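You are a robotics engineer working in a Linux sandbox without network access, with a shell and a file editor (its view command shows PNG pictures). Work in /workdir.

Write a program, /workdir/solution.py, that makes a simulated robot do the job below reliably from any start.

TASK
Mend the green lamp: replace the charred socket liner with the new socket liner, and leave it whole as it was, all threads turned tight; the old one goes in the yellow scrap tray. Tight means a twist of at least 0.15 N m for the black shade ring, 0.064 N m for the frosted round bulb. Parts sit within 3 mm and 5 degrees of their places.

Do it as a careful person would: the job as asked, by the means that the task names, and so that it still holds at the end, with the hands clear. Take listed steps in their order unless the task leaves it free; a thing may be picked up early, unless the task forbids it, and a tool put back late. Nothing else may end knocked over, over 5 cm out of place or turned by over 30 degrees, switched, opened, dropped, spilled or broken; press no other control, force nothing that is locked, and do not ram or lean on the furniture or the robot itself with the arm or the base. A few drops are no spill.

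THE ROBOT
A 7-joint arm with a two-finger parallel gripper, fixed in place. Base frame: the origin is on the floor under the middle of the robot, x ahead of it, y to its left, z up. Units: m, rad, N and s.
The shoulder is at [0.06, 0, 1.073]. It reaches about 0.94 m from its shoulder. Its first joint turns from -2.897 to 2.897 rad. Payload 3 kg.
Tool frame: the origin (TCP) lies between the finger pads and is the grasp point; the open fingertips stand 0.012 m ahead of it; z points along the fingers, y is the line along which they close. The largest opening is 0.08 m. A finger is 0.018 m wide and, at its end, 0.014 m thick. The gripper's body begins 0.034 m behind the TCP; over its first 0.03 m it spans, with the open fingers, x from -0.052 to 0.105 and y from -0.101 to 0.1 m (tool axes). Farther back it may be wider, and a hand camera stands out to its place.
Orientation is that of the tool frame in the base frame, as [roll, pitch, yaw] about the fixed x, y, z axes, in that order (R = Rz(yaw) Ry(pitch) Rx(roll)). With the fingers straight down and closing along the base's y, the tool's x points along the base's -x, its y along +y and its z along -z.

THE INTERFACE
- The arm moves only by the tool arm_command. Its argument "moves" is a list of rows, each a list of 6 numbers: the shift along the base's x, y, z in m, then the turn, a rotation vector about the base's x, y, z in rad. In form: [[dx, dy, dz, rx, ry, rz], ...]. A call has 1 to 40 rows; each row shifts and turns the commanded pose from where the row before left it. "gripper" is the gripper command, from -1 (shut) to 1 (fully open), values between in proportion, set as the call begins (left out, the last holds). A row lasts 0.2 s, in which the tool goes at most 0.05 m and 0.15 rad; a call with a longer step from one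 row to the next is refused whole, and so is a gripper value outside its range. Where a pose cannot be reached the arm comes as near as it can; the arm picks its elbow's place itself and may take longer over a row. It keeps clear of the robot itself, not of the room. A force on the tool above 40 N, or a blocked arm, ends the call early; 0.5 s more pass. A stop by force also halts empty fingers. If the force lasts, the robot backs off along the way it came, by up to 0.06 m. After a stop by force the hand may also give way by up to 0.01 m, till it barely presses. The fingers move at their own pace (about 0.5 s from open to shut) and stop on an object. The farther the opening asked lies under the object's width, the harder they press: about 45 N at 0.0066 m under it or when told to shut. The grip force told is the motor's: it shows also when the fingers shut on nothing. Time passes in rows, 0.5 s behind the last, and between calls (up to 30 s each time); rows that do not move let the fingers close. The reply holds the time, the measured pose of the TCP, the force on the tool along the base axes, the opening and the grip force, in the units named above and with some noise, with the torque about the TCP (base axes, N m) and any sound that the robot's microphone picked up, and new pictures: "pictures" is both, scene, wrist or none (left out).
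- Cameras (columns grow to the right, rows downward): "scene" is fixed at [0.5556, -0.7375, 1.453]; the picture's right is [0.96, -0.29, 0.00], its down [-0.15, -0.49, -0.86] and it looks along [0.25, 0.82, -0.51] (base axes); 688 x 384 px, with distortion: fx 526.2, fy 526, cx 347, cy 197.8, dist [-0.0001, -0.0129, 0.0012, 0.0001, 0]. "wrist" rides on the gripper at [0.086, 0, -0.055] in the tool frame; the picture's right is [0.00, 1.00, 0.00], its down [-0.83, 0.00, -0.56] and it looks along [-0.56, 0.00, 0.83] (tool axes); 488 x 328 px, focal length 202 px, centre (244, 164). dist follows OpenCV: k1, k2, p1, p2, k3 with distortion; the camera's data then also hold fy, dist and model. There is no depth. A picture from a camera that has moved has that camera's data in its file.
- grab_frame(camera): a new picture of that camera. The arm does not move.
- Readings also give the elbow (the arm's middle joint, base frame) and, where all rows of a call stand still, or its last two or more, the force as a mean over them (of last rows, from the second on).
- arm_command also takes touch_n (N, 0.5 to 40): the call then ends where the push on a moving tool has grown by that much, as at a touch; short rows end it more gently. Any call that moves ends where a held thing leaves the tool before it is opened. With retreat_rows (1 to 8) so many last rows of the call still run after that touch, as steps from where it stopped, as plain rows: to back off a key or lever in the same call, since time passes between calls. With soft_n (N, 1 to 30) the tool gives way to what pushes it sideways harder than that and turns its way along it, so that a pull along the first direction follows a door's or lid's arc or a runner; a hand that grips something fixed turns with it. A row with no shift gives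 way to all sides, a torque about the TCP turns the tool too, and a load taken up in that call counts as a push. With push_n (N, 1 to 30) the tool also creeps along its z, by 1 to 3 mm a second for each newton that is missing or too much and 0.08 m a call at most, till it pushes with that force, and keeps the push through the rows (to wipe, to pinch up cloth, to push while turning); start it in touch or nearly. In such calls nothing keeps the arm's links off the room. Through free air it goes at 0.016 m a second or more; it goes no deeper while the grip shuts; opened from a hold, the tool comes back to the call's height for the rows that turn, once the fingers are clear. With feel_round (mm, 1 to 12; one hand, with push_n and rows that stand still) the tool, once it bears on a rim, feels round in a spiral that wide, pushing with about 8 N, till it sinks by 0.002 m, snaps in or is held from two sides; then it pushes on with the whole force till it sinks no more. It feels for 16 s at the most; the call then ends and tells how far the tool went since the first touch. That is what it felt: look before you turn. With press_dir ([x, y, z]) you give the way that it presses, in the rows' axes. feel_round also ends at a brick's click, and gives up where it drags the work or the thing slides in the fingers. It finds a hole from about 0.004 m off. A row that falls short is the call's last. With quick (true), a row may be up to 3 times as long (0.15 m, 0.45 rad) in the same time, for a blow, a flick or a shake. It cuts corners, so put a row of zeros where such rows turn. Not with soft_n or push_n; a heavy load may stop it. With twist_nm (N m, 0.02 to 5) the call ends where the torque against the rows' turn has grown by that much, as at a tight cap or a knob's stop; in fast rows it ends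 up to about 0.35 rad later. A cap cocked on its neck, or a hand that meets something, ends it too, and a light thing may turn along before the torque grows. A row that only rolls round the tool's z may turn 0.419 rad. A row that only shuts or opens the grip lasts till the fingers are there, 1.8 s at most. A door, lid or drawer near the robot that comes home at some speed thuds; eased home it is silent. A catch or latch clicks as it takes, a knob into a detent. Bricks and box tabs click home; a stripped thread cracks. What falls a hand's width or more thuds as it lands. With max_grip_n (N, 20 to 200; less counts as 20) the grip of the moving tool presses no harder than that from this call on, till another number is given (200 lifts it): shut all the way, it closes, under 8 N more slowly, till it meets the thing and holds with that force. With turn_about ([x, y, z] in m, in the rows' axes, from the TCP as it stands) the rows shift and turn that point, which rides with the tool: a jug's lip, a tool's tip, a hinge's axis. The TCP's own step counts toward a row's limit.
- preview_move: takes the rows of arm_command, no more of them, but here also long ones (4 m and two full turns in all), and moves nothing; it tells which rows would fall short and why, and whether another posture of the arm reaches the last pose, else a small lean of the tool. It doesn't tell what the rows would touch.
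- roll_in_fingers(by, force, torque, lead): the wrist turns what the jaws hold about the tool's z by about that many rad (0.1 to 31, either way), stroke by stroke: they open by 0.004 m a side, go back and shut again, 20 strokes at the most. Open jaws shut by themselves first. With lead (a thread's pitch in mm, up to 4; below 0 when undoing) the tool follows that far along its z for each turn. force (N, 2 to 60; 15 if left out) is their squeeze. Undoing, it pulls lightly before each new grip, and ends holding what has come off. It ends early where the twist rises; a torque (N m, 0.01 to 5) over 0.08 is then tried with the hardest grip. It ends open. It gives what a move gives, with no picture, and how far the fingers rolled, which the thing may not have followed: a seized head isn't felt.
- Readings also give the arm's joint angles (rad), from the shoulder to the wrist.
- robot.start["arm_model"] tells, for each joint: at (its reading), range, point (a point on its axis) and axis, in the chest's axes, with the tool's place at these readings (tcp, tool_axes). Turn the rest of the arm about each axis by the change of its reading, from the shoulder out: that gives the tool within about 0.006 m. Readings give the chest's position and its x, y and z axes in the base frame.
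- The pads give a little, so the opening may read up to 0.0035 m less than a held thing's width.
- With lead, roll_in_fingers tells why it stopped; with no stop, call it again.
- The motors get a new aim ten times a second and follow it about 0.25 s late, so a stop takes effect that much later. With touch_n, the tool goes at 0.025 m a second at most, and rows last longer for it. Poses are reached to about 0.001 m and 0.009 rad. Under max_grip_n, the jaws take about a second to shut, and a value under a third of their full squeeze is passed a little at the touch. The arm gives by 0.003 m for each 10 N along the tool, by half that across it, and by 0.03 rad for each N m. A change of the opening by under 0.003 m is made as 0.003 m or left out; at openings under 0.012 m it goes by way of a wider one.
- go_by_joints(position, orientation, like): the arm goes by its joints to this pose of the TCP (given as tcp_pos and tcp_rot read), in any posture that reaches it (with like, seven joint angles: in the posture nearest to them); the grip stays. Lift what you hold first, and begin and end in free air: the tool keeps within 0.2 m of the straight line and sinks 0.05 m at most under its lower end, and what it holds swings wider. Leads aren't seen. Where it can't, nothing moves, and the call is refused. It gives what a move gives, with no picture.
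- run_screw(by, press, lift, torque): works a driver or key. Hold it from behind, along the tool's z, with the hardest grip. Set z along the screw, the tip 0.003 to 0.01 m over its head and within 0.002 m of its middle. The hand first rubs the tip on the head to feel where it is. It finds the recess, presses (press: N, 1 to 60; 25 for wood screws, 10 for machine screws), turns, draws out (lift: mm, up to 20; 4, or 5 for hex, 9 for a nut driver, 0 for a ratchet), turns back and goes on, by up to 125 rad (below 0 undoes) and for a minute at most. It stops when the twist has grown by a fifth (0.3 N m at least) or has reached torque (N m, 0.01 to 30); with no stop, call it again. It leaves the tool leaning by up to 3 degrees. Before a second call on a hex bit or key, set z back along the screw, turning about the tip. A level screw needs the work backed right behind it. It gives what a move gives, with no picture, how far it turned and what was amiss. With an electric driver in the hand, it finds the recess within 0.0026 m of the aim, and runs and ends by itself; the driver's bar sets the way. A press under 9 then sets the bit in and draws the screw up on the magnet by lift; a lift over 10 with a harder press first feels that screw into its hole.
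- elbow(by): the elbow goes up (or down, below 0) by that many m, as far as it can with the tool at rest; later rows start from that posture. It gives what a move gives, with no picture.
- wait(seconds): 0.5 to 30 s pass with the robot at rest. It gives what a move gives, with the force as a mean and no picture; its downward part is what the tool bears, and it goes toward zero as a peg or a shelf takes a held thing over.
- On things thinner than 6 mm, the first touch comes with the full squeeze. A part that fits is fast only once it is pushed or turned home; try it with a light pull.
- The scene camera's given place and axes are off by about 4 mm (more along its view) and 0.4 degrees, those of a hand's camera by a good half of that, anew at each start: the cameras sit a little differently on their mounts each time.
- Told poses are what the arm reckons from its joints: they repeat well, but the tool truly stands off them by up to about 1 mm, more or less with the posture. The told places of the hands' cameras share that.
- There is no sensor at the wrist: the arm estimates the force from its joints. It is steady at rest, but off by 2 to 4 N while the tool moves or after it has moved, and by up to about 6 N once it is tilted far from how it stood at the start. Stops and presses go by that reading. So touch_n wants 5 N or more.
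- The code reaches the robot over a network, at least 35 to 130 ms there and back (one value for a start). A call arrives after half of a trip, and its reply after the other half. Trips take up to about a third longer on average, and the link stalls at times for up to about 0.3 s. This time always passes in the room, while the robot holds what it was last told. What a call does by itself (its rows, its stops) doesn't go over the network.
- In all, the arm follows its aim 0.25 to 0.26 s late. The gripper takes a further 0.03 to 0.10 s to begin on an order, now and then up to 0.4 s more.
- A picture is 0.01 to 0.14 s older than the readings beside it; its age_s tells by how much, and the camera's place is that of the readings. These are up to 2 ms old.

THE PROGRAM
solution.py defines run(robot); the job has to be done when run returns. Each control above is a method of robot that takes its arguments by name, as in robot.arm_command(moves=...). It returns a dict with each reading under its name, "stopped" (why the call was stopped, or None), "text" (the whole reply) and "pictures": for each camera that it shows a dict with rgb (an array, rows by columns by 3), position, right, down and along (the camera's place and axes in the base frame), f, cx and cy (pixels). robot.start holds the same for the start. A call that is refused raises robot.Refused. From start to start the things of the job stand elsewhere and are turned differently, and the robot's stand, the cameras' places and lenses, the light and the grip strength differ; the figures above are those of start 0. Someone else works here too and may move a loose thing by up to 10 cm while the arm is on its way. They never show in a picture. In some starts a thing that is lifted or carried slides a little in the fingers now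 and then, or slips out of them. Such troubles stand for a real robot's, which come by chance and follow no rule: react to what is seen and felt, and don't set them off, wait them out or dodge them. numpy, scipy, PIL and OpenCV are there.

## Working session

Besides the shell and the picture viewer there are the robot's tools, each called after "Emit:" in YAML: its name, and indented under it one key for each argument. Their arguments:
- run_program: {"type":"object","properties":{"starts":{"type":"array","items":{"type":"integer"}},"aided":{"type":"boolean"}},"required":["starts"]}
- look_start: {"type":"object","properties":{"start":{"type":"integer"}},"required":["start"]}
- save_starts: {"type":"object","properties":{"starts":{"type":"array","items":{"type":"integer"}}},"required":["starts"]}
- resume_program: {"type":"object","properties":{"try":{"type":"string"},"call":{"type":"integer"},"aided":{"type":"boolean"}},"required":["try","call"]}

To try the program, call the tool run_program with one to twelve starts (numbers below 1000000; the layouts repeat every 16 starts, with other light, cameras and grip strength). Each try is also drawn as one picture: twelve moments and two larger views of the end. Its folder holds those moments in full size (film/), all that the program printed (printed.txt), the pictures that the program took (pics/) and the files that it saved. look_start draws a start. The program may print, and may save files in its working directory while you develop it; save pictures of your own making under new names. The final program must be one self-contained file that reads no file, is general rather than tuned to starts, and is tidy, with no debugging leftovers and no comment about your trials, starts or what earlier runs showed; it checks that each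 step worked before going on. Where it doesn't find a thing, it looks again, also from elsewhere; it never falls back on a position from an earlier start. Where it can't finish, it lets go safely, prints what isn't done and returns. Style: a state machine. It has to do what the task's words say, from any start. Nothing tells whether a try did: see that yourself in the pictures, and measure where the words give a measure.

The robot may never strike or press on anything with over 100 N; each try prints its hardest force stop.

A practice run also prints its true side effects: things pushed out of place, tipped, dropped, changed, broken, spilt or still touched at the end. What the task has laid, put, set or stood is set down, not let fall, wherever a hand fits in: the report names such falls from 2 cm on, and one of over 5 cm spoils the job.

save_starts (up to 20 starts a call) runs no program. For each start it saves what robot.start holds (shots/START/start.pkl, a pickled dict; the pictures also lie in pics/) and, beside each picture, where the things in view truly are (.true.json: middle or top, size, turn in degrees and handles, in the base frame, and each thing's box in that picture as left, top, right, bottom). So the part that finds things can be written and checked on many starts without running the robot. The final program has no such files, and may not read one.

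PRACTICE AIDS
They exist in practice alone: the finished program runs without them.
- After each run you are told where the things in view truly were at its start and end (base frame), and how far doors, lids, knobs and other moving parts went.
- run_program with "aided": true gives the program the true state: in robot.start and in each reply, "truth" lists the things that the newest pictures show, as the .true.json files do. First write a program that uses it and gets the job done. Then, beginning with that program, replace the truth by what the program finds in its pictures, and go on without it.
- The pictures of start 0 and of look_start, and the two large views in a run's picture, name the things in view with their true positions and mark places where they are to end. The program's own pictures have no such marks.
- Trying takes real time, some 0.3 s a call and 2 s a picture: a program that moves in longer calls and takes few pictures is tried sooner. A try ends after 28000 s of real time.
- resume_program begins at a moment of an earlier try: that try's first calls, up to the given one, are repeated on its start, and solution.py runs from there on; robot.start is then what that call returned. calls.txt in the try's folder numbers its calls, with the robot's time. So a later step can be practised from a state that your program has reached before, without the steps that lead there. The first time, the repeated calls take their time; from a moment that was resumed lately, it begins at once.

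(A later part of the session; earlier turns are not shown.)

```bash
cd /workdir && cat src/b_vision.py src/b_shapes.py
```

```text
class Shape:
    """A body of revolution. `section` runs outward, up and inward again as (radius, height).
    `rims` are circles that show as edges: (radius, height, 1 if brighter inside or -1 if outside)."""

    AROUND = np.linspace(0, 2 * np.pi, 121)
    CELL = 0.00025
    MARGIN = 0.03

    def __init__(self, section, rims=()):
        self.section = np.array(section, float) / 1000
        self.rims = np.array(rims, float).reshape(-1, 3) / [1000, 1000, 1]
        self.radius, self.height = self.section.max(axis=0)
        skin = []
        for a, b in zip(self.section[:-1], self.section[1:]):
            normal = unit([b[1] - a[1], a[0] - b[0]])
            skin += [np.r_[point, normal] for point in np.linspace(a, b, int(np.linalg.norm(b - a) / 0.0015) + 2)]
        skin = np.array(skin)
        self.surface = np.concatenate([self.spun(skin[:, :2]), self.spun(skin[:, 2:])], -1)
        self.points = self.surface[::5, ::6, :3].reshape(-1, 3)
        size = (np.array([self.height + 2 * self.MARGIN, self.radius + self.MARGIN]) / self.CELL).astype(int)
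        solid = np.zeros(size, np.uint8)
        cv2.fillPoly(solid, [np.round((self.section + [0, self.MARGIN]) / self.CELL).astype(np.int32)], 1)
        self.field = self.CELL * (cv2.distanceTransform(1 - solid, cv2.DIST_L2, 5)
                                  - cv2.distanceTransform(solid, cv2.DIST_L2, 5))

    def spun(self, profile):
        r, z = profile[:, :1], profile[:, 1:2]
        return np.stack([r * np.cos(self.AROUND), r * np.sin(self.AROUND), z + 0 * self.AROUND], -1)

    def distance(self, points):
        """From the body to points in its own frame; below 0 inside."""
        column = np.minimum(np.hypot(points[..., 0], points[..., 1]) / self.CELL + 0.5, self.field.shape[1] - 1)
        row = np.clip((points[..., 2] + self.MARGIN) / self.CELL + 0.5, 0, self.field.shape[0] - 1)
        return self.field[row.astype(int), column.astype(int)]

    def hides(self, place, points, eye):
        """Which of the points lie behind this body, seen from the eye."""
        points, bound = place.local(points), np.hypot(self.radius, self.height / 2)
        rays = unit(place.local(eye) - points)
        to_middle = UP * self.height / 2 - points
        nearest = (to_middle * rays).sum(axis=1)
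        hidden = (to_middle ** 2).sum(axis=1) - nearest ** 2 < bound ** 2
        steps = np.maximum(nearest[hidden, None] + np.arange(-bound, bound, 0.001), 0.0015)
        probes = points[hidden, None] + rays[hidden, None] * steps[..., None]
        hidden[hidden] = (self.distance(probes) < -1.2 * self.CELL).any(axis=1)
        return hidden

    def edges(self, place, view, spacing=2.5):
        """Points of the outlines and rims in sight, their normals across the line of sight, their signs."""
        eye = place.local(view.position)
        ring = self.spun(self.rims).reshape(-1, 3)
        outward = unit(np.cross(np.cross(UP, ring), eye - ring)) * np.sign(eye[2] - ring[:, 2:])
        found = [np.c_[ring, outward, np.repeat(self.rims[:, 2], len(self.AROUND))]]
        facing = ((eye - self.surface[..., :3]) * self.surface[..., 3:]).sum(-1)
        for a, b in ((np.s_[:-1], np.s_[1:]), (np.s_[:, :-1], np.s_[:, 1:])):
            flips = facing[a] * facing[b] < 0
            share = (facing[a][flips] / (facing[a][flips] - facing[b][flips]))[:, None]
            found.append(np.c_[self.surface[a][flips] * (1 - share) + self.surface[b][flips] * share, 0 * share])
        found = np.vstack(found)
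        points = place.foot + found[:, :3] @ place.axes
        pixels = view.project(points)[0]
        keep = np.flatnonzero(view.sees(pixels))
        keep = keep[~self.hides(place, points[keep], view.position)]
        keep = keep[np.unique((pixels[keep] / spacing).astype(int) @ [4096, 1], return_index=True)[1]]
        for shape, where in view.blockers:
            keep = keep[~shape.hides(where, points[keep], view.position)]
        return points[keep], unit(found[keep, 3:6]) @ place.axes, found[keep, 6]


# ---------------------------------------------------------------- pictures

class View:
    """A picture with its camera, and what is known to stand in the way in it."""

    def __init__(self, picture, mount=np.zeros(6)):
        self.f = picture["f"]
        self.centre = np.array([picture["cx"], picture["cy"]]) - 0.5
        self.told = np.array(picture["position"]), unit([picture[k] for k in ("right", "down", "along")])
        self.remount(mount)
        self.rgb = cv2.GaussianBlur(picture["rgb"].astype(np.float32), (0, 0), 0.6)
        self.soft = cv2.GaussianBlur(self.rgb, (0, 0), 1.0)
        self.slopes = [cv2.Sobel(self.soft, cv2.CV_32F, dx, 1 - dx) / 8 for dx in (1, 0)]
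        self.clear = np.zeros(self.rgb.shape[:2], np.uint8)
        self.clear[3:-12, 3:-3] = 1
        self.blockers = []

    def remount(self, mount):
        """Correct the told camera by a shift and a turn in its own axes."""
        position, axes = self.told
        self.position = position + mount[:3] @ axes
        self.axes = Rotation.from_rotvec(mount[3:]).as_matrix().T @ axes

    def cover(self, corners):
        cv2.fillConvexPoly(self.clear, cv2.convexHull(self.project(corners)[0].astype(np.int32)), 0)

    def project(self, points):
        local = (points - self.position) @ self.axes.T
        depth = np.maximum(local[..., 2], 1e-3)
        return local[..., :2] * (self.f / depth)[..., None] + self.centre, depth

    def ray(self, pixel):
        return unit(np.r_[(np.asarray(pixel) - self.centre) / self.f, 1.0] @ self.axes)

    def on_level(self, pixel, z):
        ray = self.ray(pixel)
        return self.position + ray * (z - self.position[2]) / ray[2]

    @staticmethod
    def pick(image, pixels):
        grid = np.clip(pixels, -9, 2000).astype(np.float32).reshape(-1, pixels.shape[-2], 2)
        return cv2.remap(image, grid, None, cv2.INTER_LINEAR).reshape(pixels.shape[:-1] + image.shape[2:])

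    def sees(self, pixels):
        return self.pick(self.clear, pixels) > 0

    def shows(self, mask, points):
        """Whether the picture's mask is set where these points lie."""
        return self.pick(mask.astype(np.uint8) * self.clear, self.project(points)[0]) > 0

    def colour(self, points):
        return np.median(self.pick(self.rgb, self.project(points)[0]), axis=0)

    def blueness(self, against=0):
        """Blue against red (0) or green (1), counted from that of the bluest things in sight."""
        ratio = np.log((self.soft[..., 2] + 6) / (self.soft[..., against] + 6))
        return ratio - np.clip(np.percentile(ratio, 99), 0.2 - 0.2 * against, 0.7)

    def blue(self):
        return (self.blueness() > -0.28) & (self.blueness(1) > -0.22)

    def yellow(self):
        return self.blueness(1) < -0.9


def largest_patch(mask):
    """The outline of the largest patch in a mask, or None."""
    patches = cv2.findContours(mask.astype(np.uint8), cv2.RETR_EXTERNAL, cv2.CHAIN_APPROX_NONE)[0]
    return max(patches, key=cv2.contourArea) if patches else None


def sweep(shape, view, guess, spread, rise=0.0):
    """The best match among places up to `spread` aside of the guess and `rise` above or below it."""
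    points, normals, signs = shape.edges(guess, view, spacing=3.5)
    if len(points) < 8:
        return guess, 0.0
    step = 1.5 * np.linalg.norm(guess.along(shape.height / 2) - view.position) / view.f
    levels = step * np.arange(-int(rise / step), int(rise / step) + 1)
    shifts = np.vstack([square_grid(z * UP, spread, step).reshape(-1, 3) for z in levels])
    across = unit(normals @ view.axes[:2].T)
    scores = []
    for some in np.array_split(shifts, len(shifts) // 2000 + 1):
        gx, gy = (view.pick(slope, view.project(points + some[:, None])[0]) for slope in view.slopes)
        change = gx * across[:, :1] + gy * across[:, 1:]
        askew = np.linalg.norm(gx * across[:, 1:] - gy * across[:, :1], axis=-1)
        strength = np.linalg.norm(change, axis=-1) * (change.sum(-1) * signs <= 0)
        scores.append((np.maximum(strength - 1.5 * askew, 0) / (strength + 4)).sum(axis=1) / (len(points) + 4))
    scores = np.concatenate(scores)
    return Place(guess.foot + shifts[np.argmax(scores)], guess.axis), scores.max()


def edge_misses(view, edges, window):
    """For each edge point: how many pixels farther out the picture has its edge, and how strong that is."""
    points, normals, signs = edges
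    across = unit(normals @ view.axes[:2].T)
    offsets = np.arange(-window - 1, window + 1.25, 0.5)
    line = view.project(points)[0][:, None] + across[:, None] * offsets[:, None]
    beside = across[:, None, ::-1] * [1, -1]
    colours = sum(view.pick(view.rgb, line + k * beside) for k in (-1, 0, 1)) / 3
    change = colours[:, 2:] - colours[:, :-2]
    strength = np.linalg.norm(change, axis=-1) * (change.sum(-1) * signs[:, None] <= 0)
    before, here, after = strength[:, :-2], strength[:, 1:-1], strength[:, 2:]
    peaks = np.where((here >= before) & (here > after), here, 0)
    best = np.argmax(np.sqrt(peaks) * np.exp(-0.5 * (offsets[2:-2] / window) ** 2), axis=1)
    before, here, after, peak = (x[np.arange(len(best)), best] for x in (before, here, after, peaks))
    return offsets[2:-2][best] + 0.25 * (after - before) / np.maximum(2 * here - before - after, 1e-3), peak


def fit(shape, view, guess, height, lean):
    """Pull the shape onto the picture's edges; the guess may be off by about that height and lean.
    Returns the place and the share of the shape's edges that the picture bears out."""
    loose = np.array([0.01, 0.01, height, lean, lean, 0.3])
    place, support = guess, 0.0
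    for window in (3.0, 3.0, 2.5, 2.0, 1.5, 1.5):
        points, normals, _ = edges = shape.edges(place, view)
        if len(points) < 10:
            return guess, 0.0
        misses, strength = edge_misses(view, edges, window)
        weights = strength ** 2 / (strength ** 2 + 5 ** 2)
        middle = place.along(shape.height / 2)
        scale = view.f / view.project(points)[1] / np.linalg.norm(normals @ view.axes[:2].T, axis=1)
        rows = np.c_[normals, np.cross(points - middle, normals)] * scale[:, None]
        off = np.r_[middle - guess.along(shape.height / 2), np.cross(guess.axis, place.axis)]
        change = np.zeros(6)
        for _ in range(4):
            weighted = rows.T * weights / (1 + ((misses - rows @ change) / (0.5 * window)) ** 2) ** 2
            change = np.linalg.solve(weighted @ rows + np.diag(loose ** -2), weighted @ misses - off / loose ** 2)
        support = np.mean(weights * (np.abs(misses - rows @ change) < 0.7))
        axis = Rotation.from_rotvec(change[3:]).apply(place.axis)
        place = Place(middle + change[:3] - axis * shape.height / 2, axis)
    return place, support


# ---------------------------------------------------------------- the things

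DOME = Shape([(0, 0), (54, 0), (54, 7.5), (62, 7.5), (62.1, 10.2), (61.4, 19.8), (59, 29.4), (55.2, 38), (50.5, 45.5),
              (44.4, 52.6), (36.6, 59), (28.5, 63.9), (18.7, 67.4), (11.5, 69.9), (11, 71.1), (5.9, 73.6), (6, 78.1),
              (10.9, 82.3), (11.8, 90.3), (8.9, 94.3), (0, 94.4)])
BULB = Shape([(0, 0), (2.9, 0), (6.8, 3.8), (6.7, 21.6), (7.8, 22.6), (9.6, 26.9), (13, 33), (16.7, 38)]
             + [(22.55 * np.cos(a), 53.3 + 22.55 * np.sin(a)) for a in np.radians(np.arange(-30, 91, 10))])
LINER = Shape([(11.3, 0), (14.2, 0), (14.3, 35.3), (11.3, 34.6), (11.3, 0)], rims=[(11.3, 34.6, -1)])
SHADE = Shape([(12, 0), (20, 0), (20, 11), (47, 13), (55.7, 22.5), (62, 25.2), (61.6, 40.7), (60.2, 40.2),
               (58, 28), (48, 17), (17.5, 15), (18, 36.4), (16.3, 39.2), (11.8, 39.3), (12, 0)],
              rims=[(61.6, 40.7, 1), (60.2, 40.2, -1), (11.8, 39.3, -1)])
BASE = Shape([(0, 0), (57.3, 0), (57.7, 10.6), (54.6, 16.8), (12, 22), (6.6, 26), (6.6, 41), (16.9, 44.7),
              (19.1, 54.6), (11.1, 54.4), (11, 87.5), (7.2, 87.4), (7.2, 72), (0, 72)], rims=[(7.2, 87.4, -1)])
HOLE = Shape([(7.5, 17.9), (7.6, 18)], rims=[(7.5, 18, -1)])
BLOCK = Shape([(7.5, 0), (21, 0), (21, 18), (7.5, 18), (7.5, 0)])
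TRAY = Shape([(0, 0), (56, 0), (56, 22), (38, 22), (38, 4), (0, 4)])
FINGER_OUTLINE = np.array([[x, y, z] for x in (-0.009, 0.009) for y, z in
                           ((0.001, 0.013), (0.015, 0.013), (0.001, -0.012), (0.006, -0.04), (0.04, -0.04))])
TRAY_HALF = np.array([0.049, 0.041])
LIKELY, SURE = 0.42, 0.65
```

```bash
cd /workdir && cat src/c_arm.py src/d_bench.py
```

```text
# ---------------------------------------------------------------- the arm

class Arm:
    """Moves the tool to absolute poses and keeps track of what has been commanded."""

    def __init__(self, robot):
        self.robot = robot
        model = robot.start["arm_model"]
        points = np.array(model["point"])
        self.shoulder = np.array(robot.start["chest position"]) + points[1] @ np.array(robot.start["chest axes"])
        self.stretch = np.linalg.norm(points[3] - points[1]) + np.linalg.norm(points[4] - points[3])
        to_tcp = np.array(model["tcp"]) - points[5]
        self.hand_length = to_tcp @ unit(model["axis"][6])
        self.wrist_offset = np.sqrt(to_tcp @ to_tcp - self.hand_length ** 2)
        self.heard = ""
        self.read(robot.start)
        self.aim = self.at.copy()

    def read(self, reply):
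        self.reply = reply
        turn = Rotation.from_euler("xyz", reply["tcp_rot"]).as_matrix() @ FINGERS_DOWN
        yaw, pitch, roll = Rotation.from_matrix(turn).as_euler("ZYX")
        joints = reply["joint angles"]
        rough = self.bearing(reply["tcp_pos"]) - joints[6]
        self.at = pose(reply["tcp_pos"], rough + wrap(yaw - rough), -pitch, roll)
        self.width = reply["gripper_width"]
        self.force = np.array(reply["ft_force"])
        self.stopped = reply.get("stopped") or ""
        self.heard += " ".join(line for line in reply["text"].split("\n") if line.startswith("heard"))

    def bearing(self, point):
        return np.arctan2(point[1] - self.shoulder[1], point[0] - self.shoulder[0])

    def slack(self, p):
        """How much the arm could still stretch at this pose; below 0 it is out of reach."""
        along = frame(p)[:, 2]
        flange = p[:3] - self.hand_length * along
        inward = self.shoulder - flange
        wrist = flange + self.wrist_offset * unit(inward - along * (inward @ along))
        return self.stretch - 0.003 - np.linalg.norm(wrist - self.shoulder)

    def within_reach(self, p):
        p = p.copy()
        p[:3] += min(1.1 * self.slack(p), 0) * heading(self.bearing(p))
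        return p

    def usable_yaws(self, point, yaws):
        """Those of the headings that the last joint allows, counted within its range."""
        middle = self.bearing(point) + 0.75
        off = wrap(np.asarray(yaws) - middle)
        return middle + off[np.abs(off) < 2.4]

    def move(self, *targets, step=0.035, turn=0.13, rest=1, **options):
        """Go through the poses on straight lines. Returns why the motion stopped early, or ''."""
        rows, ends, here = [], [], self.aim
        for target in targets:
            change = target - here
            spin_only = np.abs(change[[0, 1, 2, 4, 5]]).max() < 1e-9 and np.abs(here[4:]).max() < 1e-9
            limit = 0.4 if spin_only and turn >= 0.13 else turn
            count = max(np.linalg.norm(change[:3]) / step, np.abs(change[3:]).sum() / limit, 1)
            for share in np.linspace(0, 1, int(np.ceil(count)) + 1)[1:]:
                last = ends[-1] if ends else self.aim
                ends.append(here + share * change)
                spin = Rotation.from_matrix(frame(ends[-1]) @ frame(last).T).as_rotvec()
                rows.append([float(x) for x in np.round(np.r_[ends[-1][:3] - last[:3], spin], 7)])
            here = target
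        rows += [[0.0] * 6] * rest
        ends += [here] * rest
        pictures = options.pop("pictures", None)
        for first in range(0, len(rows), 40):
            if pictures and first + 40 >= len(rows):
                options["pictures"] = pictures
            start, end = self.aim, ends[min(first + 40, len(rows)) - 1]
            self.read(self.robot.arm_command(moves=rows[first:first + 40], **options))
            self.aim = end.copy()
            if self.stopped:
                self.aim = self.at.copy()
                if "row's line" in self.stopped and len(targets) == 1:
                    line = end - start
                    self.aim = start + line * ((self.at - start)[:3] @ line[:3]) / max(line[:3] @ line[:3], 1e-12)
                break
        return self.stopped

    def go(self, *targets, **options):
        """A move through free air, which must arrive."""
        for _ in range(3):
            if self.move(*targets, **options):
                raise Setback("a move was stopped: " + self.stopped)
            miss = self.at - targets[-1]
            if np.linalg.norm(miss[:3]) < 0.0015 and np.abs(miss[3:]).max() < 0.013:
                return
            self.aim = self.at.copy()
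            targets = targets[-1:]
        if np.linalg.norm(miss[:3]) > 0.004:
            raise Setback("the arm does not reach its aim")

    def open(self, width, **options):
        self.move(self.aim, gripper=float(width / 0.04 - 1), **options)

    def shut(self, force, **options):
        self.move(self.aim, gripper=-1.0, max_grip_n=force, **options)
        return self.width

    def lower(self, z, touch=7.0):
        """Go straight down until something bears the hand. Returns False if it got to z without that."""
        stop = None
        while self.move(at_height(self.aim, z), step=0.005, rest=0, touch_n=touch):
            if "force on the tool changed" not in self.stopped:
                raise Setback("lowering was stopped: " + self.stopped)
            if stop is not None and stop - self.at[2] < 0.001:
                return True
            stop = self.at[2]
        return False

    def press(self, force):
        """Push down in small steps until something snaps home or that force is reached, then ease off."""
        self.heard, unloaded = "", self.force[2]
        for _ in range(20):
            if self.move(raised(self.aim, -0.0015), rest=2) or "snap" in self.heard or self.force[2] - unloaded > force:
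                break
        self.move(at_height(self.aim, self.at[2]))

    def turn_to_stop(self, most):
        """Turn clockwise in small steps until the torque at rest stands well out of its estimate's wavering."""
        for _ in range(int(most / 0.02)):
            self.move(pose(self.aim, self.aim[3] - 0.02), rest=2)
            if self.reply["moment"][2] > 0.36:
                self.move(pose(self.aim, self.at[3]))
                return True
        return False

    def roll(self, **options):
        self.read(self.robot.roll_in_fingers(**options))
        self.aim = self.at.copy()
        return self.stopped


def box_points(x, y, z, gap=0.008):
    """Points on the walls and the front face of a box in the tool frame."""
    axes = [np.linspace(a, b, int(np.ceil((b - a) / gap)) + 1) for a, b in (x, y, z)]
    grid = np.stack(np.meshgrid(*axes, indexing="ij"), -1).reshape(-1, 3)
    return grid[np.isin(grid[:, 0], x) | np.isin(grid[:, 1], y) | (grid[:, 2] == z[1])]


HAND_BODY = np.vstack([box_points((-0.032, 0.032), (-0.101, 0.101), (-0.09, -0.034), 0.014),
                       box_points((0.032, 0.105), (-0.022, 0.022), (-0.08, -0.034), 0.014),
                       box_points((-0.052, -0.032), (-0.045, 0.045), (-0.08, -0.034), 0.014),
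                       box_points((-0.06, 0.06), (-0.06, 0.06), (-0.28, -0.13), 0.03)])


@lru_cache
def hand_points(width):
    finger = np.vstack([box_points((-0.009, 0.009), (width / 2, width / 2 + 0.014), (-0.008, 0.012)),
                        box_points((-0.011, 0.011), (width / 2, width / 2 + 0.031), (-0.034, -0.016), 0.012)])
    return np.vstack([HAND_BODY, finger, finger * [1, -1, 1]])


# ---------------------------------------------------------------- what is where

class Thing:
    """`seat`: the height of its foot in the lamp. `grip`: the height of the fingers over its foot. `width`: what
    they then read. `opening` and `force`: how they come and squeeze. `tilt`: the most the hand may be tilted."""

    def __init__(self, name, shape, seat=None, grip=0.0, width=0.0, opening=0.0, force=200, tilt=0.0, outline=None):
        self.name, self.shape, self.outline, self.seat = name, shape, outline or shape, seat
        self.grip, self.width, self.opening, self.force, self.tilt = grip, width, opening, force, tilt
        self.place = None
        self.play = 0.0003 if outline else 0.005
        self.seated, self.lost = False, True
        self.spin = 0.0


class Rectangle:
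    """The smallest level rectangle round some points. Its second axis is the short one, away from the robot."""

    def __init__(self, points):
        middle, size, angle = cv2.minAreaRect(points[:, :2].astype(np.float32))
        self.middle = np.r_[middle, points[0, 2]]
        self.half = np.sort(size)[::-1] / 2
        across = heading(np.radians(angle + 90 * (size[0] > size[1])))
        across *= np.sign(across @ self.middle)
        self.axes = np.array([np.cross(across, UP), across])
        self.yaw = np.arctan2(across[1], across[0])

    def local(self, points):
        return (points - self.middle) @ self.axes.T

    def inside_by(self, points):
        return (self.half - np.abs(self.local(points))).min(axis=-1)

    def grid(self, step, beyond=0.0):
        along, across = (np.linspace(-x, x, int(2 * x / step) + 2) for x in self.half + beyond)
        return self.middle + np.stack(np.meshgrid(along, across), -1).reshape(-1, 2) @ self.axes


def rectangle_of(mask, grid):
    patch = largest_patch(mask)
    return None if patch is None else Rectangle(grid[patch[:, 0, 1], patch[:, 0, 0]])


def board_in(view, level):
    """The blue board as one picture shows it, if it lay at that level."""
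    grid = square_grid(view.position * FLAT + level * UP, 2.0, 0.008)
    board = rectangle_of(view.shows(view.blue(), grid), grid)
    return board if board and board.half.prod() > 0.01 else None


def dome_in(view):
    """The dome is the largest bright round patch over the board."""
    blue, brightness = view.blue(), view.soft.sum(axis=-1)
    if not blue.any():
        return None
    board = cv2.fillConvexPoly(np.zeros_like(view.clear), cv2.convexHull(largest_patch(blue)), 1)
    pale = board & ~blue & ~view.yellow() & (brightness > np.median(brightness[blue]))
    _, radius, _, pixel = cv2.minMaxLoc(cv2.distanceTransform(pale.astype(np.uint8), cv2.DIST_L2, 5))
    best = None, 0.0
    for size in (0.048, 0.054, 0.06):
        guess = Place(view.position + view.ray(pixel) * view.f * size / max(radius, 1) - 0.022 * UP)
        found = fit(DOME, view, sweep(DOME, view, guess, 0.025, 0.012)[0], 0.02, 0.002)
        best = max(best, found, key=lambda x: x[1])
    return best[0] if best[1] > SURE else None


def calibrate(views, dome):
    """The camera's true mount and the dome's true place, from views of it with the hand turned in many ways."""
    mount, loose = np.zeros(6), np.array([0.002, 0.002, 0.004, 0.004, 0.004, 0.004])
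    for spread in (0.015, 0.004):
        rows, sides = [np.c_[np.zeros((6, 3)), np.diag(1 / loose)]], [-mount / loose]
        for view in views:
            view.remount(mount)
            place, support = fit(DOME, view, sweep(DOME, view, dome, spread, spread)[0], 0.02, 0.002)
            if support > SURE:
                middle = place.along(0.035)
                rows.append(np.c_[np.eye(3), -view.axes.T, -np.cross(view.axes, middle - view.position).T] / 0.0004)
                sides.append(middle / 0.0004)
        if len(rows) <= len(views):
            raise Setback("the dome does not show well from all sides")
        solution = np.linalg.lstsq(np.vstack(rows), np.concatenate(sides), rcond=None)[0]
        dome, mount = Place(solution[:3] - 0.035 * UP), mount + solution[3:]
    for view in views:
        view.remount(mount)
    return mount, dome


class Bench:
    """What the robot knows of the board and the things on it."""

    TILE = 0.06

    def __init__(self, dome, views):
        self.base = Thing("lamp", BASE, 0.0)
        self.dome = Thing("dome", DOME, 0.087, 0.087, 0.0228, 0.05, tilt=0.6)
        self.bulb = Thing("bulb", BULB, 0.072, 0.0533, 0.0435, 0.062, force=25)
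        self.shade = Thing("shade", SHADE, 0.054, 0.03, 0.049, 0.06, tilt=0.1)
        self.old = Thing("charred liner", LINER, 0.054, 0.022, 0.028, 0.036, force=20, tilt=0.6)
        self.new = Thing("new liner", LINER, 0.054, 0.022, 0.028, 0.04, force=20, tilt=0.6)
        self.tray = Thing("scrap tray", TRAY)
        self.block = Thing("bulb block", BLOCK, outline=HOLE)
        self.things = [self.base, self.dome, self.bulb, self.shade, self.old, self.tray, self.block, self.new]
        self.held, self.grip = None, None
        self.base.place = Place(dome.foot - self.dome.seat * UP)
        self.level = self.base.place.foot[2]
        for part in (self.base, self.dome, self.bulb, self.shade, self.old):
            part.place, part.seated, part.lost = self.seat(part), True, False
        grid = square_grid(self.base.place.foot, 0.6, 0.004)
        blue = np.any([view.shows(view.blue(), grid) for view in views], axis=0)
        self.board = rectangle_of(blue, grid)
        self.clutter = grid[~blue & (self.board.inside_by(grid) > 0.012)]

    def seat(self, part, over=0.0):
        return Place(self.base.place.along(part.seat + over))

    def marker(self):
        """The part by which the lamp is best seen."""
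        return next(part for part in (self.dome, self.shade, self.base) if part.seated)

    def next_on_lamp(self, thing):
        """Whether the lamp is built up just to where this thing goes."""
        layers = ((), (self.old, self.new), (self.shade,), (self.bulb,), (self.dome,), ())
        return thing in layers[sum(part.seated for part in self.things)]

    def scrapped(self):
        middle = self.old.place.along(LINER.height / 2)
        return apart(middle, self.tray.place.foot) < 0.045 and middle[2] < self.level + 0.031

    def bodies(self, *without):
        return [(thing.shape, thing.place) for thing in self.things if not thing.lost and thing not in without]

    def tray_side(self):
        return self.board.axes[0] * np.sign((self.tray.place.foot - self.base.place.foot) @ self.board.axes[0])

    def gaps(self, points, *without):
        """From the points to each thing."""
        return [shape.distance(place.local(points)).min() for shape, place in self.bodies(*without)]

    def wall_gaps(self, points):
        """From the points to the board, and to what stands behind it and beyond its end with the tray."""
        offsets = points - self.board.middle
        return [offsets[:, 2].min() + 0.006, self.board.half[1] + 0.03 - (offsets @ self.board.axes[1]).max(),
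                self.board.half[0] + 0.025 - (offsets @ self.tray_side()).max()]

    def pick_up(self, part, grip, hand):
        self.held, self.grip = part, grip
        part.seated = False
        part.spin -= hand[3]

    def release(self, hand):
        part, self.held = self.held, None
        part.place = self.grip.carried_by(hand).righted()
        part.spin += hand[3]

    def settle(self, thing, place):
        """Note a thing's new place; a part of the lamp takes the whole lamp along."""
        thing.lost = False
        if not thing.seated:
            thing.place = place
            return
        shift = (place.foot - self.base.place.foot) * FLAT
        for part in self.things:
            if part.seated:
                part.place = Place(part.place.foot + shift)

    def in_sight(self, thing, place, view):
        """Those points of a thing at this place that nothing else hides, and their share."""
        points = place.foot + thing.outline.points @ place.axes
        shown = view.sees(view.project(points)[0])
        for shape, where in self.bodies(thing):
            shown &= ~shape.hides(where, points, view.position)
        return points[shown], shown.mean()

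    def match(self, thing, view, guess, spread, rise=0.0, height=0.005):
        view.blockers = self.bodies(thing)
        place = sweep(thing.outline, view, guess, spread, rise)[0]
        return fit(thing.outline, view, place, height, 0.1 if guess.lying else 0.01)

    def measure_grip(self, view, hand):
        """How the held part sits in the fingers: it may have slid down, or swung about the pads."""
        part, expected = self.held, self.grip.carried_by(hand)
        view.blockers, tries = [], []
        for angle in 0.06 * np.arange(-6, 7):
            swing = Rotation.from_rotvec(angle * frame(hand)[:, 1])
            guess = Place(hand[:3] + swing.apply(expected.foot - hand[:3]), swing.apply(expected.axis))
            place, score = sweep(part.shape, view, guess, 0.002, 0.02)
            tries.append((score - 0.5 * abs(angle), place))
        place, support = fit(part.shape, view, max(tries, key=lambda x: x[0])[1], 0.01, 0.01)
        if support > LIKELY:
            self.grip = place.seen_from(hand)
        part.place = self.grip.carried_by(hand)

    def follow(self, thing, view, exactly=False):
        """Correct a thing's place by a picture. False if it should show there and does not."""
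        points, share = self.in_sight(thing, thing.place, view)
        if thing is self.tray:
            place = self.tray_in(view)
            if place is None:
                return share < 0.45 or view.shows(view.yellow(), points).mean() > 0.5
        elif share < 0.45:
            return True
        else:
            place, support = self.match(thing, view, thing.place, 0.012, height=0.002 if thing.seated else thing.play)
            if support < LIKELY:
                return False
        if exactly or apart(place.foot, thing.place.foot) > 0.006:
            self.settle(thing, place)
        return True

    def height_in_lamp(self, part, view, least=LIKELY):
        """How far a part on the lamp's axis stands over its seat, or None if it does not show there."""
        place, support = self.match(part, view, self.seat(part, 0.004), 0.0, 0.012)
        if support < least or apart(place.foot, self.base.place.foot) > 0.004:
            return None
        over = place.foot[2] - self.level - part.seat
        part.place, part.lost = self.seat(part, over), False
        return over

    def tray_in(self, view):
        grid, yellow = square_grid(self.board.middle, 0.4, 0.0015), view.yellow()
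        tray = rectangle_of(view.shows(yellow, grid + 0.002 * UP) & view.shows(yellow, grid + 0.021 * UP), grid)
        return Place(tray.middle) if tray and np.abs(tray.half - TRAY_HALF).max() < 0.004 else None

    def looks_like(self, thing, place, view):
        """The charred liner is dark, all else is light, and only the board is blue and the tray yellow."""
        points, share = self.in_sight(thing, place, view)
        blue = view.blue()
        if share < 0.45 or not blue.any() or view.shows(blue | view.yellow(), points).mean() > 0.3:
            return False
        red = np.percentile(view.pick(view.rgb, view.project(points)[0])[:, 0], 80)
        return (red < 0.65 * np.median(view.soft[blue, 2])) == (thing is self.old)

    def scan(self, thing, view, stances):
        """The best place in a whole picture for a thing in one of these stances, with its support."""
        if thing is self.tray:
            place = self.tray_in(view)
            return place, float(place is not None)
        view.blockers = self.bodies(*(part for part in self.things if part.seated and thing.seated))
        hits = [sweep(thing.outline, view, Place(point + stance.foot, stance.axis), 0.55 * self.TILE)
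                for point in self.board.grid(self.TILE, 0.02) for stance in stances]
        best = None, 0.0
        for guess, _ in sorted(hits, key=lambda x: -x[1])[:8]:
            place, support = fit(thing.outline, view, guess, thing.play, 0.1 if guess.lying else 0.01)
            if guess.lying:
                support -= 0.1 + (min(self.gaps(place.foot + thing.shape.points @ place.axes, self.tray)) < -0.004)
            if support > max(best[1], SURE) and self.looks_like(thing, place, view):
                best = place, support
        return best

    def find(self, thing, views):
        """Look for a lost thing in these pictures: back on the lamp, or anywhere on the board.
        A liner may lie; its ends are alike, so the nearer one counts as its top."""
        if self.next_on_lamp(thing) and thing.shape is not LINER:
            thing.seated = any(self.height_in_lamp(thing, view, SURE) is not None for view in views)
            if thing.seated:
                return True
        standing = [Place(thing.seat * UP if thing.seated else np.zeros(3))]
        lying = [Place(LINER.radius * UP, heading(self.board.yaw + np.pi * (0.5 + k / 8))) for k in range(8)]
        for stances in (standing, lying) if thing.shape is LINER else (standing,):
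            place, _ = max((self.scan(thing, view, stances) for view in views), key=lambda x: x[1])
            if place:
                self.settle(thing, place)
                return True
        return False
```

```bash
cd /workdir && cat src/e_plan.py
```

```text
# ---------------------------------------------------------------- where the hand goes

HOVER = 0.055


class Planner:
    """Chooses places and hand poses that are within reach and leave room to the things round about."""

    YAWS = np.linspace(-np.pi, np.pi, 48, endpoint=False)

    def __init__(self, arm, bench):
        self.arm, self.bench = arm, bench

    def option(self, part, pivot, point, yaw, tilt, roll, lean):
        """The cost and the pose that bring `pivot` (tool frame) to the point, leant outward if the reach needs it."""
        off = self.arm.bearing(point) - yaw
        for angle in np.arange(0, lean + 0.01, 0.02):
            hand = pose(point, yaw, tilt + angle * np.cos(off), roll + angle * np.sin(off))
            hand[:3] -= frame(hand) @ pivot
            slack = min(self.arm.slack(hand), self.arm.slack(raised(hand, HOVER)))
            if slack > 0.001:
                points = carried(hand_points(part.opening), hand)
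                points = np.vstack([points + dz * UP for dz in (0, 0.02, 0.04)])
                gaps = np.array(self.bench.gaps(points, part) + self.bench.wall_gaps(points))
                if gaps.min() < 0:
                    break
                crowding = (np.maximum(0.015 - gaps, 0) ** 2).sum() / 0.005 ** 2
                turn = abs(yaw - self.arm.aim[3])
                turning = 0.05 * (abs(off) + turn) + 0.5 * (turn > 0.05 and apart(hand, self.arm.aim) < 0.02)
                return crowding + turning + 3 * (angle + max(abs(tilt) - 0.7, 0)) + 20 * max(0.01 - slack, 0), hand
        return np.inf, None

    def releases(self, part, grip, target, lean):
        """Ways to stand the gripped part upright on the target; the charred liner may be laid there as well."""
        x, y, z = FINGERS_DOWN @ grip.axis
        tilt, roll = (angle * (abs(angle) > 0.025) for angle in (np.arctan2(x, np.hypot(y, z)), np.arctan2(y, z)))
        pivot, point = grip.foot, target.foot
        if part is self.bench.old and z < 0.6:
            pivot, point = grip.along(LINER.height / 2), target.along(LINER.radius)
            tilt, roll = np.arctan2(x, z) - np.sign(x) * np.pi / 2, 0.0
        yaws = self.arm.usable_yaws(point, self.YAWS) if abs(roll) < 0.5 and abs(tilt) < 1.3 else []
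        options = [self.option(part, pivot, point, yaw, tilt, roll, lean) for yaw in yaws]
        return [(cost, hand) for cost, hand in options if hand is not None]

    def release(self, part, target, lean):
        options = self.releases(part, self.bench.grip, target, lean)
        if not options:
            raise Setback(f"there is no way to set the {part.name} down")
        return min(options, key=lambda x: x[0] + 0.5 * abs(wrap(part.spin + x[1][3])))[1]

    def grip(self, part, target, lean, most_tilt):
        """The pose to grip a part in, such that it can be set on the target afterwards."""
        place, best = part.place.righted(), (np.inf, None)
        point = place.along(part.grip) + 0.004 * UP * place.lying
        choices = [self.YAWS]
        if place.lying:
            choices, most_tilt = np.arctan2(place.axis[1], place.axis[0]) + np.array([[0], [np.pi]]), 0.7
        for yaws, tilt in product(choices, sorted(np.arange(-most_tilt, most_tilt + 0.01, 0.1), key=abs)):
            awkward = abs(tilt) + 0.3 * (tilt < -0.01)
            if awkward >= best[0]:
                continue
            releases = self.releases(part, place.seen_from(pose(point, yaws[0], tilt)), target, lean)
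            for yaw in self.arm.usable_yaws(point, yaws):
                cost, hand = self.option(part, np.zeros(3), point, yaw, tilt, 0.0, 0.04)
                for more, end in releases if hand is not None else ():
                    total = awkward + cost + more + 0.5 * abs(wrap(part.spin + end[3] - hand[3]))
                    best = min(best, (total, hand), key=lambda x: x[0])
        if best[1] is None:
            raise Setback(f"there is no way to grip the {part.name}")
        return best[1]

    def spots(self, part, footing):
        """Bare places for a part on the side of the lamp away from the tray, with their costs."""
        bench, board, radius = self.bench, self.bench.board, part.shape.radius
        spots = board.grid(0.01)
        spots = spots[((spots - bench.base.place.foot) @ bench.tray_side() < -radius)
                      & (board.inside_by(spots) > footing) & (board.local(spots)[:, 1] < board.half[1] - 0.085)]
        tilt = np.arccos(-bench.grip.axis[2].clip(-1, 1)) if bench.held is part else 0.8 * part.tilt
        upright, tilted = (np.array([self.arm.slack(pose(spot + part.grip * UP, self.arm.bearing(spot), angle))
                                     for spot in spots]) for angle in (0.0, tilt))
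        to_lamp = apart(spots, bench.base.place.foot) - radius - SHADE.radius
        to_liner = apart(spots, bench.new.place.foot) - radius - LINER.radius
        costs = pinch(to_lamp, 0.025) + pinch(to_liner, 0.045) + 2 * to_lamp + 10 * np.maximum(0.01 - upright, 0)
        usable = (tilted > 0.005) & (apart(spots[:, None], bench.clutter).min(axis=1, initial=1) > radius + 0.004)
        return spots[usable], costs[usable]

    def parking(self, part):
        """Where to park the dome or the shade; the dome's place leaves room for the shade."""
        dome, shade = self.bench.dome, self.bench.shade
        domes, dome_costs = self.spots(dome, 0.06) if part is dome else (dome.place.foot[None], np.zeros(1))
        shades, shade_costs = self.spots(shade, 0.028)
        between = apart(domes[:, None], shades) - DOME.radius - SHADE.radius
        costs = dome_costs[:, None] + shade_costs + pinch(between, 0.025)
        if not np.isfinite(costs).any():
            raise Setback(f"there is no room to park the {part.name}")
        for_dome, for_shade = np.unravel_index(np.argmin(costs), costs.shape)
        return Place(domes[for_dome] if part is dome else shades[for_shade])

    def way(self, target, opening):
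        """Up, across and down to the target, no higher than the things in between ask."""
        start, bench = self.arm.aim, self.bench
        load = hand_points(opening)
        if bench.held:
            load = np.vstack([load, bench.grip.foot + bench.held.shape.points @ bench.grip.axes])
        count = int(apart(start, target) / 0.01 + abs(start[3] - target[3]) / 0.15) + 2
        for z in max(start[2], target[2]) + np.arange(0, 0.2, 0.01):
            across = np.linspace(at_height(start, z), at_height(target, z), count)
            if all(min(bench.gaps(carried(load, hand), bench.held)) > 0.018 for hand in across):
                break
        corners = [hand for hand, end in ((across[0], start), (across[-1], target)) if hand[2] > end[2] + 0.002]
        return [self.arm.within_reach(hand) for hand in corners] + [target]


def pinch(gap, wanted):
    """The cost of a gap that is narrower than wanted."""
    return np.where(gap > 0.008, (np.maximum(wanted - gap, 0) / 0.01) ** 2, np.inf)
```

```bash
cd /workdir && cat src/f_job.py
```

```text
# ---------------------------------------------------------------- the job

class State(Enum):
    SURVEY = "find the lamp and the things round it"
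    DOME_OFF = "take the dome off"
    BULB_OUT = "unscrew the bulb"
    SHADE_OFF = "pull the shell off, with shade and ring"
    OLD_LINER_OUT = "put the charred liner in the scrap tray"
    NEW_LINER_IN = "fit the new liner"
    SHADE_ON = "put the shell back, with shade and ring"
    RING_TIGHT = "press the shell home and tighten the ring"
    BULB_IN = "screw the bulb in tight"
    DOME_ON = "put the dome back"
    CHECK = "check the lamp and the tray"


class Job:
    """The states' actions, and the motions that they share."""

    PERCH = 0.027
    THREAD_PITCH = 2.8
    RING_TORQUE, BULB_TORQUE = 0.22, 0.08

    def __init__(self, robot):
        self.robot, self.arm = robot, Arm(robot)
        self.start = self.arm.at.copy()
        self.mount = np.zeros(6)
        self.bench = self.planner = self.taken_from = None

    # ---- looking

    def look(self):
        arm, bench = self.arm, self.bench
        view = View(self.robot.grab_frame(camera="wrist")["pictures"]["wrist"], self.mount)
        if bench and bench.held:
            if arm.width < bench.held.width / 2:
                raise Setback(f"the {bench.held.name} has slipped out of the fingers")
            bench.measure_grip(view, arm.at)
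        for side in (1, -1):
            view.cover(carried((FINGER_OUTLINE + [0, arm.width / 2, 0]) * [1, side, 1], arm.at))
        return view

    def lookout(self, board, along=0.0, back=0.19, turn=0.0):
        point = board.middle + along * board.axes[0] - back * board.axes[1] + 0.29 * UP
        return self.arm.within_reach(pose(point, board.yaw + turn))

    def search(self, thing, view):
        """Find a thing that is not where it was: in this picture, or else from all round the board."""
        bench = self.bench
        if thing.shape is LINER and bench.next_on_lamp(thing) and apart(thing.place.foot, bench.base.place.foot) < 0.03:
            if self.feel_for(thing):
                return
            view = self.look()
        thing.lost = True
        stands = [self.lookout(bench.board, along, back, turn) for along in (-0.18, 0.0, 0.18)
                  for back, turn in ((0.14, 0.0), (0.04, 1.5), (0.04, -1.5))]
        while not bench.find(thing, [view]):
            if not stands:
                raise Setback(f"the {thing.name} is nowhere to be seen")
            stands.sort(key=lambda hand: apart(hand, self.arm.at) + 0.1 * abs(hand[3] - self.arm.at[3]))
            self.travel(stands.pop(0))
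            view = self.look()

    def feel_for(self, liner):
        """A liner lost over the lamp shows badly there, so the fingers feel for it.
        One that is perched on the core is lifted off; one in its seat is left there."""
        arm, bench = self.arm, self.bench

        def felt_at(z):
            arm.open(0.05)
            arm.lower(z)
            return arm.shut(liner.force) > liner.width - 0.003

        liner.place, liner.seated, liner.lost = bench.seat(liner, self.PERCH), True, False
        hand = self.hover(lambda: self.planner.grip(liner, liner.place, 0.0, 0.1), bench.base)
        if felt_at(hand[2]):
            self.lift(liner, hand)
            return True
        liner.place, liner.seated = bench.seat(liner), felt_at(hand[2] - self.PERCH)
        self.withdraw(liner)
        return liner.seated

    def review(self, main):
        """Measure one thing anew, and make sure that the loose parts in sight have stayed where they were."""
        bench, view = self.bench, self.look()
        main = bench.marker() if main and main.seated else main
        loose = [part for part in (bench.dome, bench.bulb, bench.shade, bench.new)
                 if not part.seated and part not in (main, bench.held)]
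        gone = [thing for thing in [main] + loose if thing and not bench.follow(thing, view, thing is main)]
        for thing in gone:
            self.search(thing, view)
        return view

    def find_lost(self):
        for thing in self.bench.things if self.bench else ():
            if thing.lost:
                self.search(thing, self.look())

    # ---- handling

    def travel(self, target, opening=None):
        options = {} if opening is None else {"gripper": opening / 0.04 - 1}
        self.arm.go(*self.planner.way(target, max(opening or 0, self.arm.width)), step=0.028, **options)

    def hover(self, plan, thing, opening=None):
        """Go over the planned pose, look at the thing there and plan again, until plan and picture agree."""
        hand = plan()
        for _ in range(4):
            self.travel(raised(hand, HOVER), opening)
            view = self.review(thing)
            if thing is self.bench.bulb and thing.seated:
                self.bench.height_in_lamp(thing, view)
            hand = plan()
            change = np.abs(raised(hand, HOVER) - self.arm.aim)
            if change[:3].max() < 0.006 and change[3:].max() < 0.15:
                self.arm.go(raised(hand, HOVER))
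                return hand
        raise Setback("things keep moving")

    def reach_for(self, part, target, lean, most_tilt):
        """Bring the open fingers round a part; in the shade they feel for its floor."""
        arm = self.arm
        hand = self.hover(lambda: self.planner.grip(part, target(), lean, most_tilt), part, part.opening)
        if arm.lower(hand[2] - 0.012 * (part is self.bench.shade)):
            arm.go(at_height(hand, arm.at[2] + 0.001))
        if abs(arm.at[2] - hand[2]) > 0.005:
            raise Setback(f"the fingers do not get down round the {part.name} as they should")
        return hand

    def close_on(self, part):
        if abs(self.arm.shut(part.force) - part.width) > 0.004:
            part.seated, part.lost = False, True
            raise Setback(f"the fingers have not closed on the {part.name}")

    def take(self, part, target, lean=0.0):
        """Grip a part in a way that suits its target, free it from the lamp and lift it."""
        bench = self.bench
        if bench.held is part:
            return
        hand = self.reach_for(part, target, lean, part.tilt)
        if part is bench.bulb and part.seated:
            self.unscrew(part)
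        else:
            self.close_on(part)
        if part is bench.shade and part.seated:
            self.rock_loose()
        self.lift(part, hand)

    def lift(self, part, hand):
        """Raise a part that was gripped in that pose, and see how it sits in the fingers."""
        arm = self.arm
        self.bench.pick_up(part, part.place.seen_from(hand), arm.at)
        self.taken_from = arm.at.copy()
        arm.go(raised(arm.aim, HOVER), step=0.015)
        self.review(None)

    def gives(self, pull):
        """Whether the gripped part follows a light pull; the arm's own give keeps the force small."""
        home = self.arm.at.copy()
        self.arm.move(at_height(self.arm.aim, home[2] + pull))
        return self.arm.at[2] - home[2] > 0.5 * pull

    def unscrew(self, bulb):
        """A bulb at the very start of its thread would turn the lamp with it, so that one is lifted out."""
        arm = self.arm
        if bulb.place.foot[2] > self.bench.seat(bulb, 0.004).foot[2]:
            self.close_on(bulb)
            if self.gives(0.004):
                return
            arm.move(raised(arm.aim, -0.004))
        if not any("come off" in arm.roll(by=-20, force=bulb.force, lead=-self.THREAD_PITCH) for _ in range(2)):
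            raise Setback("the bulb has not come off its thread")

    def rock_loose(self):
        """The shell's push fit may hold more than the lamp weighs, so it is rocked under a light pull."""
        pulled = raised(self.arm.aim, 0.0013)
        for angle in (0.02, 0.03, 0.04, 0.05, 0.06):
            rock = pose(np.zeros(3), 0.0, 0.0, angle)
            self.arm.move(pulled, pulled + rock, pulled - rock, pulled, turn=0.03)
            if self.gives(0.003):
                return
        self.arm.move(raised(pulled, -0.0013))
        raise Setback("the shell does not come loose")

    def set_down(self, part, target, onto, lean=0.0):
        """Lower the held part until its target bears it."""
        hand = self.hover(lambda: self.planner.release(part, target(), lean), onto)
        rest = hand[2] + part.shape.radius * abs(np.sin(2 * self.bench.grip.carried_by(hand).lean)) / 2
        if not self.arm.lower(rest - 0.012) or abs(self.arm.at[2] - rest) > 0.0055:
            raise Setback(f"the {part.name} does not come to rest where it should")
        self.bench.release(self.arm.at)

    def withdraw(self, part):
        self.arm.open(part.opening)
        self.arm.go(raised(self.arm.aim, HOVER), step=0.02)

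    def carry(self, part, target, onto=None, lean=0.0):
        """Move a part to its target, let go and see where it stands."""
        self.take(part, target, lean)
        self.set_down(part, target, onto, lean)
        self.withdraw(part)
        return self.review(part)

    def put_on_lamp(self, part, offset, height):
        """Fit a part, unless it is in place; it must sit within that offset from the axis and height over its seat."""
        bench = self.bench

        def in_place():
            miss = part.place.foot - bench.seat(part).foot
            return bench.held is not part and apart(miss, UP) < offset and abs(miss[2]) < height

        if not in_place():
            self.carry(part, lambda: bench.seat(part), bench.base)
        if not in_place():
            raise Setback(f"the {part.name} does not sit right on the lamp")
        part.seated = True
        part.place = bench.seat(part)

    # ---- states

    def survey(self):
        """Find the dome, calibrate the wrist camera on it, then find the rest."""
        arm = self.arm
        self.bench = None
        overview, dome = self.find_dome()
        over, bearing = dome.along(DOME.height + 0.045), arm.bearing(dome.foot)
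        arm.go(arm.within_reach(at_height(pose(over, bearing), arm.aim[2])), gripper=1.0)
        views = []
        for turn, tilt in ((-1.5, 0.0), (3.0, 0.0), (1.5, 0.0), (0.0, 0.0), (0.0, 0.5)):
            arm.go(arm.within_reach(pose(over, bearing + turn, tilt)))
            views.append(self.look())
        self.mount, dome = calibrate(views, dome)
        overview.remount(self.mount)
        views.append(overview)
        self.bench = Bench(dome, views)
        self.planner = Planner(arm, self.bench)
        for thing in self.bench.things:
            if thing.lost:
                self.bench.find(thing, views)

    def find_dome(self):
        """Go to where the scene camera shows the board, or else look round for it, and find the dome on it."""
        arm = self.arm
        level = arm.shoulder[2] - 0.3
        board = board_in(View(self.robot.grab_frame(camera="scene")["pictures"]["scene"]), level)
        stands = [self.lookout(board)] if board else []
        stands += [at_height(pose(arm.shoulder + 0.45 * heading(angle), angle), self.start[2])
                   for angle in (0.0, 0.7, 1.4, 0.0, -0.7, -1.4)]
        arm.go(at_height(arm.aim, self.start[2]))
        for stand in stands:
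            arm.go(stand)
            board = board_in(self.look(), level)
            for along in (0.0, -0.12, 0.12) if board else ():
                arm.go(self.lookout(board, along))
                view = self.look()
                dome = dome_in(view)
                if dome:
                    return view, dome
        raise Setback("the lamp is nowhere to be seen")

    def dome_off(self):
        self.carry(self.bench.dome, lambda: self.planner.parking(self.bench.dome))

    def bulb_out(self):
        bench = self.bench
        self.carry(bench.bulb, lambda: Place(bench.block.place.foot * FLAT + bench.level * UP), bench.block, 0.04)
        if apart(bench.bulb.place.foot, bench.block.place.foot) > 0.007:
            raise Setback("the bulb does not stand in its block")

    def shade_off(self):
        self.carry(self.bench.shade, lambda: self.planner.parking(self.bench.shade))

    def old_liner_out(self):
        bench = self.bench
        if bench.held or not bench.scrapped():
            self.carry(bench.old, lambda: Place(bench.tray.place.along(0.004)), bench.tray, 0.5)
        if not bench.scrapped():
            raise Setback("the charred liner is not in the tray")

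    def new_liner_in(self):
        self.put_on_lamp(self.bench.new, 0.004, 0.004)

    def shade_on(self):
        self.put_on_lamp(self.bench.shade, 0.004, 0.004)

    def ring_tight(self):
        """A shell that is not home would turn with the ring, so the ring's torque proves both."""
        arm, shade = self.arm, self.bench.shade
        hand = self.reach_for(shade, lambda: shade.place, 0.0, 0.0)
        self.close_on(shade)
        arm.press(30)
        arm.open(shade.opening)
        arm.go(at_height(hand, arm.at[2] + 0.005))
        if "twist" not in arm.roll(by=0.8, force=25, torque=self.RING_TORQUE):
            raise Setback("the ring does not get tight")
        self.withdraw(shade)
        self.review(shade)

    def bulb_in(self):
        arm, bench, bulb = self.arm, self.bench, self.bench.bulb

        def thread_start():
            return bench.seat(bulb, 0.007)

        if bulb.seated:
            self.reach_for(bulb, lambda: bulb.place, 0.0, 0.0)
        else:
            self.take(bulb, thread_start)
            self.set_down(bulb, thread_start, bench.base)
            bulb.seated = True
        if np.abs(arm.aim[4:]).max() > 0.02:
            arm.open(bulb.width + 0.005)
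            arm.go(pose(thread_start().along(bulb.grip), arm.aim[3]))
        if not any("twist" in arm.roll(by=20, force=15, torque=self.BULB_TORQUE, lead=self.THREAD_PITCH)
                   for _ in range(2)):
            raise Setback("the bulb does not get tight")
        arm.go(pose(bench.base.place.foot * FLAT + arm.at[2] * UP, arm.bearing(arm.at) + 0.8))
        self.close_on(bulb)
        if not arm.turn_to_stop(0.5):
            raise Setback("the bulb is not at the end of its thread")
        self.withdraw(bulb)
        over = bench.height_in_lamp(bulb, self.review(bulb))
        if over is None or over > 0.003:
            print("The bulb has jammed before it was home; it has to come out again.")
            return [State.BULB_OUT, State.BULB_IN]

    def dome_on(self):
        self.put_on_lamp(self.bench.dome, 0.002, 0.003)

    def check(self):
        """A last look, from well clear of everything. Returns the states that have to be gone through again."""
        bench = self.bench
        self.travel(self.lookout(bench.board, 0.1 * bench.tray_side() @ bench.board.axes[0], 0.14))
        view = self.review(bench.base)
        for thing in (bench.tray, bench.old):
            if not bench.follow(thing, view):
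                self.search(thing, view)
        return [] if bench.scrapped() else [State.OLD_LINER_OUT, State.CHECK]

    # ---- troubles

    def recover(self):
        """Note what has been lost, let go of what is not free, and lift the hand."""
        arm, bench = self.arm, self.bench
        arm.read(self.robot.wait(seconds=1.0))
        arm.aim = arm.at.copy()
        if bench is None:
            return
        if bench.held and arm.width < bench.held.width / 2:
            bench.held.lost = True
            bench.release(arm.at)
        if not bench.held:
            arm.open(min(arm.width + 0.012, 0.08))
        if arm.at[2] < bench.level + 0.24:
            arm.move(arm.within_reach(raised(arm.aim, HOVER)), step=0.015)

    def give_up(self):
        """Set what is still held back where it came from, and draw the hand away."""
        arm, bench = self.arm, self.bench
        if bench and bench.held:
            self.travel(raised(self.taken_from, HOVER))
            arm.lower(self.taken_from[2] - 0.02)
            self.withdraw(bench.held)
            bench.release(self.taken_from)
        arm.move(arm.within_reach(at_height(arm.aim, self.start[2])), step=0.02)


def run(robot):
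    job = Job(robot)
    actions = {State.SURVEY: job.survey, State.DOME_OFF: job.dome_off, State.BULB_OUT: job.bulb_out,
               State.SHADE_OFF: job.shade_off, State.OLD_LINER_OUT: job.old_liner_out,
               State.NEW_LINER_IN: job.new_liner_in, State.SHADE_ON: job.shade_on, State.RING_TIGHT: job.ring_tight,
               State.BULB_IN: job.bulb_in, State.DOME_ON: job.dome_on, State.CHECK: job.check}
    pending, tries = list(State), Counter()
    while pending and tries[pending[0]] < 6:
        state = pending[0]
        tries[state] += 1
        try:
            job.find_lost()
            pending[:1] = actions[state]() or []
        except (Setback, robot.Refused) as trouble:
            print(f"Trying to {state.value}: {trouble}")
            with suppress(Setback, robot.Refused):
                job.recover()
    if not pending:
        print("The lamp is mended, and the charred liner is in the scrap tray.")
        return
    with suppress(Setback, robot.Refused):
        job.give_up()
    print("Not done: " + "; ".join(state.value for state in pending))
```

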